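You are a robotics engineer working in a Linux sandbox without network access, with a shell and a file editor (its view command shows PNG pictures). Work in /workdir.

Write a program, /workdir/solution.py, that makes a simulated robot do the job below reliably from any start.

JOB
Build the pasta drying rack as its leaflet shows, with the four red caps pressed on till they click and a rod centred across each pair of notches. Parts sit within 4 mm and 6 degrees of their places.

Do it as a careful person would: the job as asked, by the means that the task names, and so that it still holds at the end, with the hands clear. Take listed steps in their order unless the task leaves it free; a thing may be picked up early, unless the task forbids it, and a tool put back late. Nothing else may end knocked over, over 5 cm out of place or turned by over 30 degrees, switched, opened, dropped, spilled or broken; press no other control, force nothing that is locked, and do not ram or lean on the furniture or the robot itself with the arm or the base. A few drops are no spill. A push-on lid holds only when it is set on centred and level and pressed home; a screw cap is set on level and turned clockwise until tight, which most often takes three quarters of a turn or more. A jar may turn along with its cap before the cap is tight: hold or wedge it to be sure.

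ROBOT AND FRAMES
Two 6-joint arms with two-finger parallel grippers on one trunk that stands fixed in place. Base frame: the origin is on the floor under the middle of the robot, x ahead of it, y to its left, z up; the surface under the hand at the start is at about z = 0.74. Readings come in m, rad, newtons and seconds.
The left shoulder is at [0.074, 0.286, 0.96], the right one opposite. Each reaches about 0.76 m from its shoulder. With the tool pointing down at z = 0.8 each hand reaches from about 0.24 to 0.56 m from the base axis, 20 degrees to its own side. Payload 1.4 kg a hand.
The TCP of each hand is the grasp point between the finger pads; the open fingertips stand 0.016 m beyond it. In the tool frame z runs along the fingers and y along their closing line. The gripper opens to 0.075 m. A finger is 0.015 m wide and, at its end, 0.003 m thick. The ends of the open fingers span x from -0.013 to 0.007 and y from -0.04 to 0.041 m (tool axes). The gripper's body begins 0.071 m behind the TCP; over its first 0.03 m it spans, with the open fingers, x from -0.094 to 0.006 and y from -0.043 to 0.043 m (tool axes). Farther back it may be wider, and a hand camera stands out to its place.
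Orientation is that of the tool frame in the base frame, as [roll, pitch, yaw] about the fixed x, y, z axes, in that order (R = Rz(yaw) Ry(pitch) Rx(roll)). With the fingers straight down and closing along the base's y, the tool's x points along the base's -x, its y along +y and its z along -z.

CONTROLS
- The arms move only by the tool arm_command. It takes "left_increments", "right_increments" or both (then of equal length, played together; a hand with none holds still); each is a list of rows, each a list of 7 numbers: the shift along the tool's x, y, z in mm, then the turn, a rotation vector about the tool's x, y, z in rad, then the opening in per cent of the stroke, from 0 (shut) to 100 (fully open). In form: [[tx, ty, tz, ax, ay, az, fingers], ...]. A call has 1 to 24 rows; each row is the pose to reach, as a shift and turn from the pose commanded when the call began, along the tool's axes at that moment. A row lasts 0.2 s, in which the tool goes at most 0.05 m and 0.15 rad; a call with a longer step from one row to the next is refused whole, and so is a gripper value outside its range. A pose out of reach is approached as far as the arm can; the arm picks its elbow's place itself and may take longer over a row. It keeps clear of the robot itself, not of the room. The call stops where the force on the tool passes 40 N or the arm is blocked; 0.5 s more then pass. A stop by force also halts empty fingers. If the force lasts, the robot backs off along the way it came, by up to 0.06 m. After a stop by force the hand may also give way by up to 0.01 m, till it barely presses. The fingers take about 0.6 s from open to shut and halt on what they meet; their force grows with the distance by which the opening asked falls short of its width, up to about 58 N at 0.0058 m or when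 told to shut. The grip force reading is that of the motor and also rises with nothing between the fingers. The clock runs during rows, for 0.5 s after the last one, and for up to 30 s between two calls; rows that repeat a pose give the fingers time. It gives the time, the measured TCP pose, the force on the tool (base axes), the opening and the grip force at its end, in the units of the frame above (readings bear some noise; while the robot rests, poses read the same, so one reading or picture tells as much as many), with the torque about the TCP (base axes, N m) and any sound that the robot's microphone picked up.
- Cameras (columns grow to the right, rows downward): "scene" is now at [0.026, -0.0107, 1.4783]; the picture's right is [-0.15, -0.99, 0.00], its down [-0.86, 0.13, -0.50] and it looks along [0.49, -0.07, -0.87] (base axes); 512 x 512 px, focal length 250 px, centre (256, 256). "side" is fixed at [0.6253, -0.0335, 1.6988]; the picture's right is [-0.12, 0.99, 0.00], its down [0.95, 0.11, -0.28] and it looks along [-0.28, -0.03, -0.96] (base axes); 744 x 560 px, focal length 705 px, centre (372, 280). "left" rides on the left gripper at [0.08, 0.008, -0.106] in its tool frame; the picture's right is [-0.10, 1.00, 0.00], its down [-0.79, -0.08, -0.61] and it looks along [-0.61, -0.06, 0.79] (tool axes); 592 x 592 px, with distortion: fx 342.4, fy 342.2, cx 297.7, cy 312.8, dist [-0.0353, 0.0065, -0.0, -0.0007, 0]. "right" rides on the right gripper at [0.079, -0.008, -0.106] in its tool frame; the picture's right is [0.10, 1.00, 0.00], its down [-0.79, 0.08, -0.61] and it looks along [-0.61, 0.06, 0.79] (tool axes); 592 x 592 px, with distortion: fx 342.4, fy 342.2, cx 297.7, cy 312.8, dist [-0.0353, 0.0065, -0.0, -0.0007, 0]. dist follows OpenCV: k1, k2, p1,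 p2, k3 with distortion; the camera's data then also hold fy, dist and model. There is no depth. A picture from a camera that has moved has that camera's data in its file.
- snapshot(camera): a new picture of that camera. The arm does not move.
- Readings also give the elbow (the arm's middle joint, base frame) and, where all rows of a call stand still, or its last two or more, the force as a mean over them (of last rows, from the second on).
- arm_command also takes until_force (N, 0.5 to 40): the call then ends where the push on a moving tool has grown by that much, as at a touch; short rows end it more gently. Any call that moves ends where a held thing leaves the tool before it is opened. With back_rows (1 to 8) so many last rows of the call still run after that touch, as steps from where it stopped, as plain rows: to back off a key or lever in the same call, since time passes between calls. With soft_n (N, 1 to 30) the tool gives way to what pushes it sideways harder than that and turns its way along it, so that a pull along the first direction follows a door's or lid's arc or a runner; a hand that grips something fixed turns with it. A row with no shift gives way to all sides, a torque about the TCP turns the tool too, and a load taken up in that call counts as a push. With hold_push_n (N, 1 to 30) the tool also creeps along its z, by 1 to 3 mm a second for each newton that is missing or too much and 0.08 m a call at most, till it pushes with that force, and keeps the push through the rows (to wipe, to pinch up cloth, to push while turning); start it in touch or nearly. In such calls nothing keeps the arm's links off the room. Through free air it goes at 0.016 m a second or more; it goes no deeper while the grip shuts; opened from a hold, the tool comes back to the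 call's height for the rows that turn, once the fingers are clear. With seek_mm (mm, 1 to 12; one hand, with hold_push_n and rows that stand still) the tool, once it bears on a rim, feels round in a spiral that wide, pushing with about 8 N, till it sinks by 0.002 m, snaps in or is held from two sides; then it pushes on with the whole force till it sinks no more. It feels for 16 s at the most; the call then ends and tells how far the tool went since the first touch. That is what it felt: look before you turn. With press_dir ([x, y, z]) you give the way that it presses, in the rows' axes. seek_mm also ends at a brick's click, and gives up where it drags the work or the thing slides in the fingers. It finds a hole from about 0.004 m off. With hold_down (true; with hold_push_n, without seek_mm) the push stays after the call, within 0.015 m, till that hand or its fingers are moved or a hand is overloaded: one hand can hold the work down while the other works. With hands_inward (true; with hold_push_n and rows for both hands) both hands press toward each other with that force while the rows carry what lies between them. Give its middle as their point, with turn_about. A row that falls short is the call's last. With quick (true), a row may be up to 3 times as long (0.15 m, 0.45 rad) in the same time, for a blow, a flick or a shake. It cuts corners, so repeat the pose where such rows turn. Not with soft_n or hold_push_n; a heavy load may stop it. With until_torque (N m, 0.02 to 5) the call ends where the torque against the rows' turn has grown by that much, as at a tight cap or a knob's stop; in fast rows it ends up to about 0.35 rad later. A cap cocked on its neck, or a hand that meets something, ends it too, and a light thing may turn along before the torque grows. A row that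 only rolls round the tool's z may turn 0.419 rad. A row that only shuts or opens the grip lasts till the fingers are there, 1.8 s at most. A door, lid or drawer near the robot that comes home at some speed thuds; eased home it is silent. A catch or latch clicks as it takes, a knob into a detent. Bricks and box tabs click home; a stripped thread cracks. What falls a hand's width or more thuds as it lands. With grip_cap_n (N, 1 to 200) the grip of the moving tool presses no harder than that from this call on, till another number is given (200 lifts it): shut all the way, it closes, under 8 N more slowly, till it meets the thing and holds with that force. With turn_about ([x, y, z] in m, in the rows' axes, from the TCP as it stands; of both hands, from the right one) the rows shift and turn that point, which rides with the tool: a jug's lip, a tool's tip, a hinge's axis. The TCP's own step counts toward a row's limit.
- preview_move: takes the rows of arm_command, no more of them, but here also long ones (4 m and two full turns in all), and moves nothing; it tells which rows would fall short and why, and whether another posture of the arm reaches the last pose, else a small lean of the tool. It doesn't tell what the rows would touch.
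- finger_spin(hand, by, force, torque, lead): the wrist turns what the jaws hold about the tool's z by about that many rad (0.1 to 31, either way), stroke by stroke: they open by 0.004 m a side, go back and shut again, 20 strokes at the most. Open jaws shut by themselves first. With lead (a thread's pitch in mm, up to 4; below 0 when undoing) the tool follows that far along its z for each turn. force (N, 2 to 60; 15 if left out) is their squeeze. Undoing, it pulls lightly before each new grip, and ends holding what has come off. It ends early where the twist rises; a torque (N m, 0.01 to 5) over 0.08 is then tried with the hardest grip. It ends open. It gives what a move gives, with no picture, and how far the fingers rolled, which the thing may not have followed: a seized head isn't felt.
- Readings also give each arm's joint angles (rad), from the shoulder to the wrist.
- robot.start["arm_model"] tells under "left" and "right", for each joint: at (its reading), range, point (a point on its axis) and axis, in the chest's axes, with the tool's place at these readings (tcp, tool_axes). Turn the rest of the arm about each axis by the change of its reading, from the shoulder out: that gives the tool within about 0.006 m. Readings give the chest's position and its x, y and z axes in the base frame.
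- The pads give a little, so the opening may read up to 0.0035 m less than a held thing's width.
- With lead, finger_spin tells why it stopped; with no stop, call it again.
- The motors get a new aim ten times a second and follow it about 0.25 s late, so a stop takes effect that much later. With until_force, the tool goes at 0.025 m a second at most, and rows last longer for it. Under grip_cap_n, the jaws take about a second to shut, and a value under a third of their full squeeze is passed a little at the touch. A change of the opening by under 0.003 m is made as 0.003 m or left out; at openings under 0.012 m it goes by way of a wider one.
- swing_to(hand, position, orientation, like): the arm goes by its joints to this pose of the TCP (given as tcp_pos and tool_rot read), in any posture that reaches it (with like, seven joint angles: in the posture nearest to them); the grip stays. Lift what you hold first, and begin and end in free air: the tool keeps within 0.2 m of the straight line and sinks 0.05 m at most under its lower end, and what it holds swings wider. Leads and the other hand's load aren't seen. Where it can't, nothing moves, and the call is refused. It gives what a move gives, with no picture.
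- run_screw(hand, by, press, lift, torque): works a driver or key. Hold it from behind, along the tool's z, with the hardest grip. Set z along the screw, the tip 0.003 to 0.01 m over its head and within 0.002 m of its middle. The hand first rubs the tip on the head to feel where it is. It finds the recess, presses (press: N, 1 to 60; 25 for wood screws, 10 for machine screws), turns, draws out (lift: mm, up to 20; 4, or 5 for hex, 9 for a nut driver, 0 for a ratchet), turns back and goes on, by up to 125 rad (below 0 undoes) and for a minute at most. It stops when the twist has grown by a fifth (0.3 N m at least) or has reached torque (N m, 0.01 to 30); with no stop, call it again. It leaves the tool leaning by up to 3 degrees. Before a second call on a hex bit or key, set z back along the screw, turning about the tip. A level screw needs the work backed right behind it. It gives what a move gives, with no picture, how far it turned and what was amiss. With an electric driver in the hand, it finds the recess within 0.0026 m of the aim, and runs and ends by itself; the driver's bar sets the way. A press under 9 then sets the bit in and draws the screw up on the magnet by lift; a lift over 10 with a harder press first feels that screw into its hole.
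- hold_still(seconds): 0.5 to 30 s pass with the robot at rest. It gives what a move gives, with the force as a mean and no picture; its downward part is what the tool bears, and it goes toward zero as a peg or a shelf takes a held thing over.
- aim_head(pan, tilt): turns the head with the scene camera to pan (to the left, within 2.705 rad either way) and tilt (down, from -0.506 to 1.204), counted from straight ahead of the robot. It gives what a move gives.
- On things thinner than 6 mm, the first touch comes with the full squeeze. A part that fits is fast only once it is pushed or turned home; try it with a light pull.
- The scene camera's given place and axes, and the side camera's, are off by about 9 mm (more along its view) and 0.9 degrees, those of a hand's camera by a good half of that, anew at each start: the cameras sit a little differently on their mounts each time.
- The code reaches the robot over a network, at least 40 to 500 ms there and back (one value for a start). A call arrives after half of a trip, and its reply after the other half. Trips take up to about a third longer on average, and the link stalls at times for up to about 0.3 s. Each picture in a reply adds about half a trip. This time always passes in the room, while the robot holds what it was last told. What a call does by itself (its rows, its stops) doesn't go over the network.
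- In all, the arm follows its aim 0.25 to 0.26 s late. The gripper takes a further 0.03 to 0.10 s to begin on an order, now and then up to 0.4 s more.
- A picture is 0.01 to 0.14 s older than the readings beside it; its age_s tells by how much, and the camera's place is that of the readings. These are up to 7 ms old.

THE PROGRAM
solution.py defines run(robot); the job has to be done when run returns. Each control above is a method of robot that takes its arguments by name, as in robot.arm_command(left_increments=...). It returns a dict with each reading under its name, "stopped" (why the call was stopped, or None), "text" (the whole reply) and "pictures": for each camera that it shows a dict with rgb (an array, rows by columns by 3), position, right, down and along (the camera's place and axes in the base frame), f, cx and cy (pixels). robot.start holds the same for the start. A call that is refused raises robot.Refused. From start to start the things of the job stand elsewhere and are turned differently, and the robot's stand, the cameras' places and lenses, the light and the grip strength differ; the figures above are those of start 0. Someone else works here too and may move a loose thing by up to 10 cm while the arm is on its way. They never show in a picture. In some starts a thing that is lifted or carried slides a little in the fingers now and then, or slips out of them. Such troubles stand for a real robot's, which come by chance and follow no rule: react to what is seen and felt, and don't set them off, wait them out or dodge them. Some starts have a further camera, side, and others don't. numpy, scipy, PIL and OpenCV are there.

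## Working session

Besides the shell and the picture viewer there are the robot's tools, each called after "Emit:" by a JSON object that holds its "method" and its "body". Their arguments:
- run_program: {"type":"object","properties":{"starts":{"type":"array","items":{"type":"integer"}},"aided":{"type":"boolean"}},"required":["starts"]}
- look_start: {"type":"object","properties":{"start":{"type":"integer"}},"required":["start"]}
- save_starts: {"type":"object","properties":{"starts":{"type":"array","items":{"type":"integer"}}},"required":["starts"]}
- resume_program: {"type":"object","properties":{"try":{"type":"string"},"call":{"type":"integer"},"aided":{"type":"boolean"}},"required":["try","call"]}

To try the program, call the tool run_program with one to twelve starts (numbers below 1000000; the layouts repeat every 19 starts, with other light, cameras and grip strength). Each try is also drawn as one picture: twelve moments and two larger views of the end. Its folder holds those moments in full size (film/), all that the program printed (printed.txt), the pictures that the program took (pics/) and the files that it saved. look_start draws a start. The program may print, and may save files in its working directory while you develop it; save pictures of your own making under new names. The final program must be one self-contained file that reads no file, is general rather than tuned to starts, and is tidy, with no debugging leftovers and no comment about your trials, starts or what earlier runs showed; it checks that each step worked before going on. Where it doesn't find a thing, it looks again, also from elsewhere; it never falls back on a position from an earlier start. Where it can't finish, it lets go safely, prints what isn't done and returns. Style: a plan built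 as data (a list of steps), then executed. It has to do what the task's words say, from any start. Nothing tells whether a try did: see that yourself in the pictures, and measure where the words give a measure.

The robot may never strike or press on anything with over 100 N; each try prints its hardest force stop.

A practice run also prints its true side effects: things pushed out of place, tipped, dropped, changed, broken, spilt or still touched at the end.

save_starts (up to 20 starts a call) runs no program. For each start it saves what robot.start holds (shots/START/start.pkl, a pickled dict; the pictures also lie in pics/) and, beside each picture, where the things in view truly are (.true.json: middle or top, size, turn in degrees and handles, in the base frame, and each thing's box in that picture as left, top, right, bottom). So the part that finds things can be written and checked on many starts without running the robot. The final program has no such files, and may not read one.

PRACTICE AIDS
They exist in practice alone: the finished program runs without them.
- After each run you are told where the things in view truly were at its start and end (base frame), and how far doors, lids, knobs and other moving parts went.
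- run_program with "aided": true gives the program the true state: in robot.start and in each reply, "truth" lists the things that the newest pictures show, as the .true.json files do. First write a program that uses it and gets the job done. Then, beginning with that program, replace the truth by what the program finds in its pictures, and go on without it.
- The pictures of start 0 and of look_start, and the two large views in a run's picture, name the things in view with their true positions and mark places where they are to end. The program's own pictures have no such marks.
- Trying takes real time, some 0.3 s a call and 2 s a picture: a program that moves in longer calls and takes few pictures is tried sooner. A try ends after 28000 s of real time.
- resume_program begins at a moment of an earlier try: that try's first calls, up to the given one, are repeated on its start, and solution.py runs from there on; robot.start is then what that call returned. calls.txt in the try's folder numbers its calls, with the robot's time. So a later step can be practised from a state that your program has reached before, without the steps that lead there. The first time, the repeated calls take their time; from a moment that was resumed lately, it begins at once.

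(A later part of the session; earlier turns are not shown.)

```bash
cd /workdir; sed -n 1000,1560p solution.py
```

```text
        """Poses at which the views show something like an unknown part of this kind, the best first."""
        layers = {0.0: self.from_above(views, kind.shape.colour, kind.heights)}
        return [spot @ kind.rest for spot in patches(layers, kind.half, kind.border)]

    def landings(self, views, kind):
        """Poses in which such a part may have come to lie where the views show its colour."""
        (half, ways), height = LANDINGS[kind.name], min(kind.shape.corners[:, 0].max(), 0.01)
        layers = {level: self.from_above(views, kind.shape.colour, [level + height]) for level in LEVELS}
        return [spot @ way for spot in patches(layers, half, kind.border)[:3] for way in ways]

    def align(self, views, part, sigma):
        """Shifts a newly found part to where all the views together best show it."""
        sights, spread = [], np.diag(sigma)
        for view in views:
            relative = inverse(view.pose) @ part.pose
            outline = view.outline(part.shape, relative, self.surroundings(view, [part]))
            sights += [(view, relative, outline)] if len(outline.points) else []
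        if sights:
            part.anchor = part.pose @ twist(spread @ rough_step(sights, spread))

    def agreement(self, views, part, unseen=0.0):
        """The share of a part's outline that the views bear out. It tends to unseen where little of it is in sight."""
        fits = [fit for fit, _ in (self.try_fit(view, part) for view in views) if fit]
        points = sum(len(fit.outline.points) for fit in fits)
        return (sum(fit.matched for fit in fits) + unseen * max(40 - points, 0)) / max(points, 40)

    def discover(self, views, kind):
        """Adds the parts of a kind that the views show and that are not known yet. They are fitted together, as they
        hide each other, and afresh in each round, so that a wrong guess leaves no trace in the estimate."""
        wanted, known, good, wrong = kind.count - len(self.all(kind)), list(self.parts), [], []
        before = self.belief.save()
        for last in [False] * 8 + [True] if wanted else ():
            taken = wrong + 2 * [part.pose[:3, 3] for part in self.all(kind)]
            guesses = [pose for pose in ([] if last else self.candidates(views, kind))
                       if sum(np.linalg.norm(pose[:3, 3] - spot) < 0.01 for spot in taken) < 2]
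            poses = ([part.pose for part in good] + guesses)[:wanted]
            self.belief.restore(before)
            new = [Part(self.belief, kind, pose, np.multiply(kind.sigma, 0.5)) for pose in poses]
            self.parts = known + new
            for part in new[len(good):] * 2:
                self.align(views, part, kind.sigma)
            self.take_in(views, new)
            shares = [self.agreement(views, part) for part in new]
            settled, good = len(good) == len(new), [part for part, share in zip(new, shares) if share > kind.agreement]
            wrong += [pose[:3, 3] for pose, part in zip(poses, new) if part not in good]
            self.parts = known + good
            if settled or len(good) == wanted:
                return

    def take_stock(self, views):
        """Takes in what new views show of the known parts, and gives up the loose ones that they show to be gone."""
        self.take_in(views, self.parts)
        for part in [part for part in self.parts if not part.parent and part is not self.base]:
            if self.agreement(views, part, 1.0) < 0.3:
                self.lose(part)

    def guesses(self, views, part):
        """Where a lost part may be, how far off each guess may be, and whether it means a fall. A rail on the base
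        does not stand out by its colour."""
        kind, any_way = part.kind, np.repeat([0.003, 0.003 / np.abs(part.shape.corners).max() + 0.02], 3)
        guesses = [(part.pose, kind.sigma if kind is BASES else any_way, False)]
        guesses += [(pose, kind.sigma, False) for pose in self.candidates(views, kind)[:3]]
        if kind is RAILS:
            guesses += [(self.base.pose @ shift(x), kind.sigma, False) for x in np.linspace(-0.056, 0.056, 9)]
        if kind is not BASES:
            guesses += [(pose, any_way, True) for pose in self.landings(views, kind)]
        return guesses

    def find_again(self, views, part, needed):
        """Tries out the guesses for a lost part. Tells whether the views bear out the needed share of its outline."""
        kind, known, before, options = part.kind, self.parts, self.belief.save(), []
        guesses = self.guesses(views, part)
        taken = Scene([(twin.shape, twin.pose) for twin in self.all(kind)] + self.fixtures)
        self.parts = known + (list(self.seated.values()) if kind is BASES else [part])
        for pose, sigma, fallen in guesses:
            self.belief.restore(before)
            part.put(None, pose, np.multiply(sigma, 0.5))
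            for _ in range(2):
                self.align(views, part, sigma)
            self.take_in(views, [part])
            middle = carry(part.pose, part.shape.middle)
            possible = taken.gap(middle[None]) > 0.002 and self.may_lie(middle[:2], part.shape.colour)
            share = self.agreement(views, part) if possible else 0.0
            options.append((share - 0.03 * fallen, fallen, part.anchor, self.belief.save()))
            if share > 0.92 and not fallen and not part.fallen:
                break
        share, fallen, anchor, saved = max(options, key=lambda option: option[0])
        self.belief.restore(saved if share > needed else before)
        if share > needed:
            part.anchor, part.fallen = anchor, part.fallen or fallen
            self.lost.remove(part)
        else:
            self.parts = known
            part.put(None, *guesses[0][:2])
        return share > needed


# ---------------------------------------------------------------- moving an arm

STIFFNESS = np.array([80.0, 80.0, 80.0, 10.0, 10.0, 10.0])
FRICTION_LAGS = np.array([[-0.004, -0.011, -0.013, -0.012, -0.008, -0.007], [0.004, 0.011, 0.009, 0.012, 0.008, 0.007]])
JOINTS = np.arange(6)
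JOINT_LEVERS = np.array([0.45, 0.45, 0.35, 0.3, 0.25, 0.12])
TRAVEL_GAP, SNAG_RADIUS, FREE_LEAD = 0.022, 0.015, 0.028


def joint_distance(a, b):
    return np.linalg.norm((a - b) * JOINT_LEVERS, axis=-1)


class Arm:
    """An arm with its camera. Its aim is the joint vector last commanded, which the soft joints trail. Its snags are
    joint vectors at which it has met something, to be kept away from for the rest of a step."""

    def __init__(self, robot, world, hand):
        self.robot, self.world, self.hand = robot, world, hand
        self.aim = self.read_joints(robot.start)
        self.stance = Stance(world.belief, hand, self.aim)
        self.to_camera = inverse(links(hand, self.aim)[-1]) @ camera_pose(robot.start['pictures'][hand])
        self.mount = Frame(world.belief, None, self.to_camera, [0.004, 0.004, 0.008, 0.008, 0.008, 0.008])
        self.lags, self.snags = FRICTION_LAGS.copy(), []
        self.opening = self.grip = STROKE
        self.load = self.cast = None
        self.clicked = self.resting = False

    @property
    def q(self):
        return self.stance.q

    @property
    def pose(self):
        return self.stance.pose

    @property
    def emptied(self):
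        """Whether the load has slipped out of the fingers."""
        return self.load is not None and self.opening < ROD_RADIUS

    def linearised(self):
        return self.stance.linearised()

    def read_joints(self, reply):
        """The joint angles that agree best with both their own readings and the tool's."""
        q = np.delete(reply[f'{self.hand}_joint angles'], 2)
        frames, weights = links(self.hand, q), np.repeat([4.0, 1.3], 3)
        to_tool = inverse(frames[-1])
        miss = untwist(to_tool @ from_reading(reply[f'{self.hand}_tcp_pos'], reply[f'{self.hand}_tool_rot'])) * weights
        slope = adjoint(to_tool) @ joint_motions(self.hand, frames) * weights[:, None]
        return q + np.linalg.solve(slope.T @ slope + np.eye(6), slope.T @ miss)

    def take_reading(self, reply):
        self.stance.move_to(self.read_joints(reply))
        self.opening, self.resting = reply[f'{self.hand}_opening'], False
        self.clicked |= 'snap' in reply['text'] or 'click' in reply['text']

    def picture(self, keep=False):
        """A new view. One to keep has a stance of its own, so that it stays true when the arm moves on."""
        picture = self.robot.snapshot(camera=self.hand)['pictures'][self.hand]
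        self.cast = self.cast or colour_cast(picture['rgb'])
        stance = Stance(self.world.belief, self.hand, self.q, self.stance.errors) if keep else self.stance
        return View(picture, self.cast, stance, self.mount, self.opening)

    def find_camera(self, views):
        """Corrects the camera's place on the hand by the open fingers, which alone stay dark in all the views."""
        picture = dict(views[0].picture, rgb=np.max([view.rgb for view in views], 0))
        self.world.take_fingertips(View(picture, self.cast, self.stance, self.mount, self.opening))

    # ------------------------------------------------------------ commands

    def swing(self, q):
        """Goes to joint angles whatever was commanded before."""
        pose = links(self.hand, q)[-1]
        self.take_reading(self.robot.swing_to(hand=self.hand, position=pose[:3, 3].tolist(),
                                              orientation=[float(a) for a in to_angles(pose)]))
        self.aim = q

    def command(self, aims):
        """Plays joint aims, a row each, with more rows between those too far apart for one."""
        rows, last = [], self.aim
        for aim in aims:
            aim = np.clip(aim, *(JOINT_RANGE + [0.01, -0.01]).T)
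            aim[2] = max(aim[2], 0.4)
            step = untwist(inverse(links(self.hand, last)[-1]) @ links(self.hand, aim)[-1])
            count = int(max(np.linalg.norm(step[:3]) / 0.04, np.linalg.norm(step[3:]) / 0.12)) + 1
            rows += list(np.linspace(last, aim, count + 1)[1:])
            last = aim
        for first in range(0, len(rows), 24):
            batch, start = rows[first:first + 24], inverse(links(self.hand, self.aim)[-1])
            steps = [untwist(start @ links(self.hand, q)[-1]) * np.repeat([1000, 1], 3) for q in batch]
            reply = self.robot.arm_command(**{f'{self.hand}_increments': [
                step.tolist() + [100 * self.grip / STROKE] for step in steps]})
            self.take_reading(reply)
            self.aim = batch[-1]
            if reply['stopped'] or 'out of reach' in reply['text']:
                self.swing(self.q)
                self.snags += [] if self.emptied else [self.q]
                raise Trouble(f'the {self.hand} arm was stopped: {reply["stopped"] or "out of reach"}')

    def check_free(self):
        """Makes sure that the tool trails its aim by no more than it does in free air."""
        if np.linalg.norm((links(self.hand, self.aim)[-1] - links(self.hand, self.q)[-1])[:3, 3]) > FREE_LEAD:
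            self.relax()
            self.snags.append(self.q)
            raise Trouble(f'something is in the way of the {self.hand} hand')

    def set_grip(self, width):
        self.grip = min(width, STROKE)
        self.command([self.aim] * 3)

    def follow(self, path, pace):
        """Moves through joint vectors, pace metres a row, leading each joint by what friction holds it back."""
        aims, last, lead = [], self.q, self.aim - self.q
        for q in path:
            lead = np.where(np.abs(q - last) > 0.003, self.lags[(q > last).astype(int), JOINTS], lead)
            aims += list(np.linspace(last, q, int(joint_distance(q, last) / pace) + 2) + lead)
            last = q
        self.command(aims)

    def steer(self, pose, points, free=True):
        """Takes a short step to a pose, for the sake of some points that ride with the tool. A joint that starts from
        rest within its friction moves less exactly than one that goes on, so as few of them as will do are moved."""
        q, frames = self.q, links(self.hand, self.q)
        effect = [point_motions(self.hand, q, point) * [[1], [1], [0.4]] for point in carry(frames[-1], points)]
        effect = np.vstack([np.vstack(effect) / np.sqrt(len(effect)), 0.06 * joint_motions(self.hand, frames)[3:],
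                            0.02 * np.eye(6)])
        wanted, lag = effect @ (self.readings_for(pose) - q), self.aim - q
        back, ahead = self.lags.mean(0) + 0.8 * (self.lags - self.lags.mean(0))
        options = []
        for moved in itertools.product((0, 1), repeat=6):
            step = np.linalg.lstsq(effect * moved, wanted, rcond=None)[0] * moved
            lead = np.where(step > 0, np.maximum(lag, ahead), np.where(step < 0, np.minimum(lag, back), lag))
            doubt = (0.0003 * np.array(moved) + np.minimum(0.15 * np.abs(lead - lag), 0.0012)) * effect
            options.append((np.sum((effect @ step - wanted) ** 2) + np.sum(doubt ** 2), step, lead))
        _, step, lead = min(options, key=lambda option: option[0])
        self.command(np.linspace(q, q + step, int(np.linalg.norm(wanted) / 0.002) + 2)[1:] + lead)
        if free:
            slid = np.nonzero((self.q - q) * np.sign(step) > 0.002)[0]
            way = (step[slid] > 0).astype(int)
            self.lags[way, slid] += 0.5 * np.clip((self.aim - self.q)[slid] - self.lags[way, slid], -0.006, 0.006)

    def readings_for(self, pose):
        q = self.stance.readings_for(pose)
        if joint_room(q) < -0.02:
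            raise Trouble(f'the {self.hand} arm does not reach there')
        return q

    def line_to(self, pose):
        """Joint vectors along the straight way to a pose."""
        start = self.pose
        step = untwist(inverse(start) @ pose)
        count = int(np.linalg.norm(step[:3]) / 0.02) + 1
        return [self.readings_for(start @ twist(step * k / count)) for k in range(1, count + 1)]

    def glide(self, pose, pace=0.012):
        self.follow(self.line_to(pose), pace)

    def rise(self, height):
        """Goes straight up, as far as the arm reaches."""
        way = [self.stance.readings_for(shift(z=z) @ self.pose) for z in np.linspace(0, height, 6)[1:]]
        self.follow(list(itertools.takewhile(lambda q: joint_room(q) > -0.02, way)), 0.012)

    def yield_to(self, force, point):
        """How far the aim must lie beyond the joints for the tool to press down on a point with this force."""
        read = carry(links(self.hand, self.q)[-1] @ inverse(self.pose), point)
        down = links(self.hand, self.q)[-1][:3, :3] @ self.pose[:3, :3].T @ -UP
        return point_motions(self.hand, self.q, read).T @ down * force / STIFFNESS

    def relax(self):
        """Takes all push off, without moving."""
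        self.command(np.linspace(self.aim, self.q, int(joint_distance(self.aim, self.q) / 0.015) + 3)[1:])

    # ------------------------------------------------------------ keeping clear

    def obstacles(self):
< truncated lines 275-304 >
... its swings, as far as these stay clear of the rack in some postures."""
        rack, tools = self.world.rack(), [self.stance.pose_at(q) for q in postures]
        skins = (carry(swing, self.load.shape.skin[::2]) for swing in self.swings()[:9])
        return list(itertools.takewhile(lambda skin: all(rack.gap(carry(tool, skin)) > 0.01 for tool in tools), skins))

    def find_path(self, goal):
        """Joint vectors that lead clear of everything to the goal, from a road map that is checked as it is needed."""
        scene, load = self.obstacles(), carry(self.load.local, self.load.shape.skin) if self.load else np.zeros((0, 3))
        opening, random = max(self.opening, self.grip), np.random.default_rng(0)
        ends = np.array([self.q, goal])
        end_gaps = np.array([self.gap(scene, q, opening, load) for q in ends])
        rack, swung = self.world.rack(), np.array(self.harmless_swings(*ends)).reshape(-1, 3)

        def clear(q, margin):
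            needed = min(margin, *(end_gaps - 0.002 + 0.12 * joint_distance(q, ends)))
            if len(swung) and margin > TRAVEL_GAP / 2 and rack.gap(carry(self.stance.pose_at(q), swung)) < 0.004:
                return False
            return self.gap(scene, q, opening, load) > needed

        def passable(a, b, margin):
            between = np.linspace(a, b, int(joint_distance(a, b) / 0.015) + 3)[1:-1]
            return all(clear(q, margin) for q in random.permutation(between))

        def stations():
            for end, rise in itertools.product(ends, np.arange(0.04, 0.25, 0.04)):
                yield self.stance.readings_for(shift(z=rise) @ self.stance.pose_at(end))
            for _ in range(2000):
                share, wander = np.clip(random.uniform(-0.3, 1.3), 0, 1), random.uniform(0.1, 1)
                pose = links(self.hand, ends[0] + share * (ends[1] - ends[0]))[-1]
                pose = shift(*wander * random.normal(0, 0.08, 2), random.uniform(-0.02, 0.2)) @ pose
                yield joints_for(self.hand, pose @ twist(np.r_[0, 0, 0, wander * random.normal(0, 0.2, 3)]))

        for count, margin in ((0, TRAVEL_GAP), (50, TRAVEL_GAP), (100, TRAVEL_GAP * 0.7), (150, TRAVEL_GAP * 0.45)):
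            free = (q for q in stations() if joint_room(q) > 0.04 and clear(q, margin))
            nodes, checked = np.array([*ends, *itertools.islice(free, count)]), set()
            costs = joint_distance(nodes[:, None], nodes) ** 1.3 + 0.03
            for _ in range(6 * count + 1):
                before, route = dijkstra(costs, indices=1, return_predecessors=True)[1], [0]
                while before[route[-1]] >= 0:
                    route.append(before[route[-1]])
                if len(route) == 1:
                    break
                for a, b in zip(route, route[1:]):
                    if (a, b) not in checked and not passable(nodes[a], nodes[b], margin):
                        costs[a, b] = costs[b, a] = 0
                        break
                    checked.add((a, b))
                else:
                    return list(nodes[route[1:]])
        raise Trouble(f'the {self.hand} arm finds no clear way')

    def travel(self, goal):
        """Goes to joint readings through free air, once the other arm is out of the way."""
        for other in self.world.arms.values():
            if other is not self:
                other.rest()
        self.go(goal)

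    def go(self, goal):
        for q in self.find_path(goal):
            self.follow([q], 0.025 if self.load else 0.04)
            self.check_free()

    def draw_up(self):
        """Lets the empty fingers go of whatever they may touch, and lifts them as far as there is room."""
        if self.grip < self.opening + 0.004:
            self.set_grip(self.opening + 0.01)
        scene, height, none = self.obstacles(), 0.0, np.zeros((0, 3))
        needed = min(self.gap(scene, self.q, self.opening, none) - 0.002, 0.003)
        while height < 0.08:
            q = self.stance.readings_for(shift(z=height + 0.01) @ self.pose)
            if joint_room(q) < 0 or self.gap(scene, q, self.opening, none) < needed:
                break
            height += 0.01
        self.rise(height)

    def rest(self):
        if not self.resting:
            side = SIDE[self.hand]
            self.go(joints_for(self.hand, hand_pose((0.24, -0.44 * side, 1.04), -0.65 * side, 0.2)))
            self.resting = True


# ---------------------------------------------------------------- choosing a grasp

# How a kind of part is handled: the width between the fingers and the opening to come with; its grips (the tool's
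# pose in the part's axes) and the turns about its z that leave it the same; how far above the grasp the hand waits,
# clear of all, and how far it aims from; how deep the part sinks into its seat, how far down it is brought, and the
# points that must meet the seat.
Handling = namedtuple('Handling', 'width opening grips spins wait aim depth floor keys')
TILTS = np.radians(np.arange(-28, 53, 4))
ALL_ROUND = np.radians(np.arange(0, 360, 10))


def fingers_down_to(height, tilt, x=0.0):
    """The tilted tool whose lowest fingertip corner is at a height, with the middle of the pads' ends over x."""
    pose, tip = hand_pose((0, 0, 0), 0, tilt), FINGERS[1].skin[FINGERS[1].skin[:, 2] > 0]
    return shift(x - carry(pose, [-0.003, 0, 0.008])[0], 0, height - carry(pose, tip)[:, 2].min()) @ pose


HANDLING = {
    'post': Handling(2 * POST_RADIUS, 0.036,
                     [fingers_down_to(POST_BODY - drop, tilt) for tilt in TILTS for drop in (0.028, 0.036)],
                     ALL_ROUND, 0.075, 0.012, TENON, -0.002, [[0, 0, -TENON], [0, 0, 0.02]]),
    'rail': Handling(NOTCH_PITCH - NOTCH_WIDTH, 0.027, [fingers_down_to(NOTCH_FLOOR + 0.001, tilt) for tilt in TILTS],
                     [0.0], 0.045, 0.014, PIN, -0.002, [[0, -HOLE_Y, 0], [0, HOLE_Y, 0]]),
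    'cap': Handling(2 * CAP_RADIUS, 0.04, [fingers_down_to(z, tilt) for tilt in TILTS for z in (0.005, 0.01)],
                    ALL_ROUND, 0.05, 0.012, PIN - RAIL_HEIGHT, 0.002, [[0, 0, 0], [0, 0, 0.01]]),
    'rod': Handling(2 * ROD_RADIUS, 0.022,
                    [turn(1, -np.pi / 2) @ fingers_down_to(-0.012, tilt, x) for tilt in TILTS for x in (-0.02, -0.079)],
                    ALL_ROUND, 0.045, 0.018, RAIL_HEIGHT - NOTCH_FLOOR, 0.002, [[0, 0, -HOLE_X], [0, 0, HOLE_X]]),
}


def flat_grips(heights, depths, angles):
    """Grips at some heights of a round part that lies tipped by an angle, the fingertips so deep beyond its axis."""
    return [shift(z=height) @ turn(1, -angle) @ fingers_down_to(-depth, tilt)
            for height, depth, angle, tilt in itertools.product(heights, depths, angles, TILTS)]


# A part that has fallen is taken with the fingers less far apart, and by other grips if it lies flat.
FLAT_GRIPS = {'post': flat_grips((0.02, 0.06, 0.1), (0.0065, 0.003), (QUARTER, -QUARTER)),
              'rail': [fingers_down_to(NOTCH_FLOOR + 0.001, tilt + side * QUARTER, -side * 0.003)
                       for side in (-1, 1) for tilt in TILTS if side * tilt <= 0],
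              'cap': flat_grips((0.011, 0.014), [0.0075], (QUARTER, -QUARTER, UPTURNED, -UPTURNED)),
              'rod': flat_grips((0.02, -0.02, -0.079), [0.004], [QUARTER])}
FALLEN = {name: handling._replace(opening=min(handling.opening, handling.width + 0.01), grips=FLAT_GRIPS[name])
          for name, handling in HANDLING.items()}
Choice = namedtuple('Choice', 'score arm part grip spin')
AWKWARD, OVER_SEAT = -1.7, 0.022


def handling_of(part):
    return (FALLEN if part.fallen else HANDLING)[part.kind.name]


def best_spin(arm, scene, pose, grip, handling, rise, extra=SIGHT_LINE):
    """The score and turn with which the hand best holds a part at a pose, sees it, and rises from there."""
    options, best = [], (-np.inf, 0.0)
    for spin in handling.spins:
        tool = pose @ turn(2, spin) @ grip
        if tool[2, 2] > 0.05 or joint_room(joints_for(arm.hand, tool)) < -0.1:
            continue
        low, high = (arm.stance.readings_for(shift(z=z) @ tool) for z in (0, rise))
        room = min(joint_room(low), joint_room(high))
        if room > 0.03:
            strain = 1.5 * (1 + tool[2, 2]) + 0.8 * tool[2, 1] ** 2 + 0.5 * max(tool[2, 0], 0) + 0.04 * low[5] ** 2
            options.append((-np.exp(-room / 0.12) - strain, spin, low, high))
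    for score, spin, low, high in sorted(options, key=lambda option: -option[0]):
        gaps, risk, way = np.ones(2), 0.0, list(np.linspace(high, low, int(rise / 0.03) + 2))
        while way and score - risk > best[0]:
            gaps = np.minimum(gaps, arm.gaps(scene, way.pop(), handling.opening, extra))
            risk = np.exp(-gaps / 0.004) @ [1, 2] if gaps.min() > 0 else np.inf
        if score - risk > best[0]:
            best = score - risk, spin
    return best


def holds(world, pieces, kind, pose, rise=None):
    """The scores and the turns of holding a part at a pose among pieces, for each arm and each grip."""
    handling, scene = HANDLING[kind.name], Scene(pieces)
    return np.moveaxis([[best_spin(arm, scene, pose, grip, handling, rise or handling.wait) for grip in handling.grips]
                        for arm in world.arms.values()], 2, 0)


def choose_grasp(world, part, here, there):
    """The best arm and grip, given the holds where a part is and their scores where it is to go."""
    scores = here[0] + there
    arm, grip = np.unravel_index(scores.argmax(), scores.shape)
    return Choice(scores[arm, grip], list(world.arms.values())[arm], part, HANDLING[part.kind.name].grips[grip],
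                  here[1][arm, grip])


def free_spots(world, pieces, kind):
    """At each of some distances before the base, the roomiest pose on the stretch of table where the parts lay."""
    scene, spots = Scene([piece for piece in pieces if piece[0] is not TABLE]), []
    for x in np.arange(-0.101, 0.24 - world.base.pose[0, 3], -0.6 * kind.border):
        options = [(0.009, None)]
        for y in sorted(np.arange(-0.26, 0.1, 0.01), key=lambda y: abs(y + 0.02)):
            pose = world.base.pose @ shift(x, y, -BASE_HEIGHT)
            if world.has_room(kind.shape, pose):
                gap = scene.gap(carry(pose, kind.shape.skin), 0.02 if kind is RAILS else 0.04)
                options.append((round(gap, 3), pose))
        spots.append(max(options, key=lambda option: option[0])[1])
    return [spot for spot in spots if spot is not None]


def choose_layover(world, part, spots, now, later, there):
    """A grasp that brings a part to one of the spots among the pieces now, such that a second grasp can take it on
    from among the later ones. Failing that, the spot is the one farthest from the trunk."""
    here, options = holds(world, now + [(part.shape, part.pose)], part.kind, part.pose), [(-np.inf, None, None)]
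    for spot in spots:
        choice = choose_grasp(world, part, here, holds(world, now, part.kind, spot)[0])
        if choice.score > -np.inf:
            second = (there + holds(world, later + [(part.shape, spot)], part.kind, spot)[0]).max()
            options.append((choice.score + max(second, 12 * (spot[0, 3] - 1)), choice, spot))
    return max(options, key=lambda option: option[0])


def flat_holds(world, part, pose):
    """The ways to take a fallen part from a pose. A grip counts the less, the less of the pads lies on the part."""
    handling, scene = FALLEN[part.kind.name], Scene(world.pieces([part]) + [(part.shape, pose)])
    for arm, grip in itertools.product(world.arms.values(), handling.grips):
        score, spin = best_spin(arm, scene, pose, grip, handling, handling.wait)
        if score > -np.inf:
            yield Choice(score - 150 * abs(carry(grip, [-0.003, 0, 0.008])[0]), arm, part, grip, spin)


def choose_flat_grasp(world, part, pose, goal):
    """The best arm and grip to take a fallen part from a pose to a goal in the rack."""
    handling, scene = FALLEN[part.kind.name], Scene(world.pieces([part]))
    best = Choice(-np.inf, None, part, None, 0.0)
    for choice in sorted(flat_holds(world, part, pose), key=lambda choice: -choice.score):
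        if choice.score > best.score:
            there, _ = best_spin(choice.arm, scene, goal, choice.grip, handling, handling.depth + OVER_SEAT)
            best = max(best, choice._replace(score=choice.score + there), key=lambda option: option.score)
    return best


def choose_turnover(world, part, goal):
    """A grasp of a fallen part and a pose to let it go in, from which it settles upright, or farther from the trunk
    where the hand can tilt more, or better placed for its goal. Gives None where no such move is worth its while."""
    handling, scene, shape = FALLEN[part.kind.name], Scene(world.pieces([part])), part.shape
    stands, random, options = part.kind in (RAILS, CAPS), np.random.default_rng(world.searches), []

    def promise(pose):
        return stands * (6 * pose[2, 2] + 15 * min(pose[0, 3], 0.4))

    leans = np.radians([22, 32, 70, 90] if stands else [90])
    pairs = [(choice, lean) for choice in flat_holds(world, part, part.pose) for lean in np.r_[leans, -leans]
             if -0.46 < (turn(1, lean) @ choice.grip)[0, 2] < 0.73 and (turn(1, lean) @ choice.grip)[2, 2] < 0]
    base = world.base.pose
    spots = [base @ shift(x, y, -BASE_HEIGHT) for x in np.arange(-0.101, 0.25 - base[0, 3], -0.015)
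             for y in np.arange(-0.2, 0.15, 0.04)] + [base] * 10
    for number in random.permutation(len(pairs) * len(spots))[:600]:
        (choice, lean), spot = pairs[number % len(pairs)], spots[number // len(pairs)]
        held, settled = shape.resting(lean), shape.resting(np.round(lean / QUARTER) * QUARTER)
        skin = carry(inverse(choice.grip), shape.skin[carry(held, shape.skin)[:, 2] > 0.008])
        score, spin = best_spin(choice.arm, scene, spot, held @ choice.grip, handling, handling.wait, skin)
        held, settled = spot @ turn(2, spin) @ held, spot @ turn(2, spin) @ settled
        if score > -np.inf and world.has_room(shape, settled):
            options.append((choice.score + score + promise(settled), choice, held, settled))
    options.sort(key=lambda option: -option[0])
    options = [(promise(part.pose) + choose_flat_grasp(world, part, part.pose, goal).score, None, None)] + [
        (score + max(choose_flat_grasp(world, part, settled, goal).score, -9), choice, held)
        for score, choice, held, settled in options[:6]]
    return max(options, key=lambda option: option[0])[1:]


# ---------------------------------------------------------------- looking for the parts

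Sighting = namedtuple('Sighting', 'view pixels pose')
LOOK_HEIGHT = 1.03
HEADROOM = Shape(OTHER, [box((0.15, 1.0), (-0.6, 0.6), (TABLE_Z, 0.965), 1.0)]), np.eye(4)
# Spots of the table to look at, each from so many sides.
SURVEY = {'right': [((0.29, -0.28), 1), ((0.28, -0.06), 1), ((0.45, -0.08), 4), ((0.6, -0.12), 1), ((0.45, -0.32), 2)],
          'left': [((0.42, 0.18), 2), ((0.45, -0.04), 4), ((0.29, 0.04), 1)]}
```

```bash
cd /workdir; cp solution.py /tmp/final_042.py; rm -rf /tmp/src_042; cp -r src /tmp/src_042
```

```text
(no output)
```

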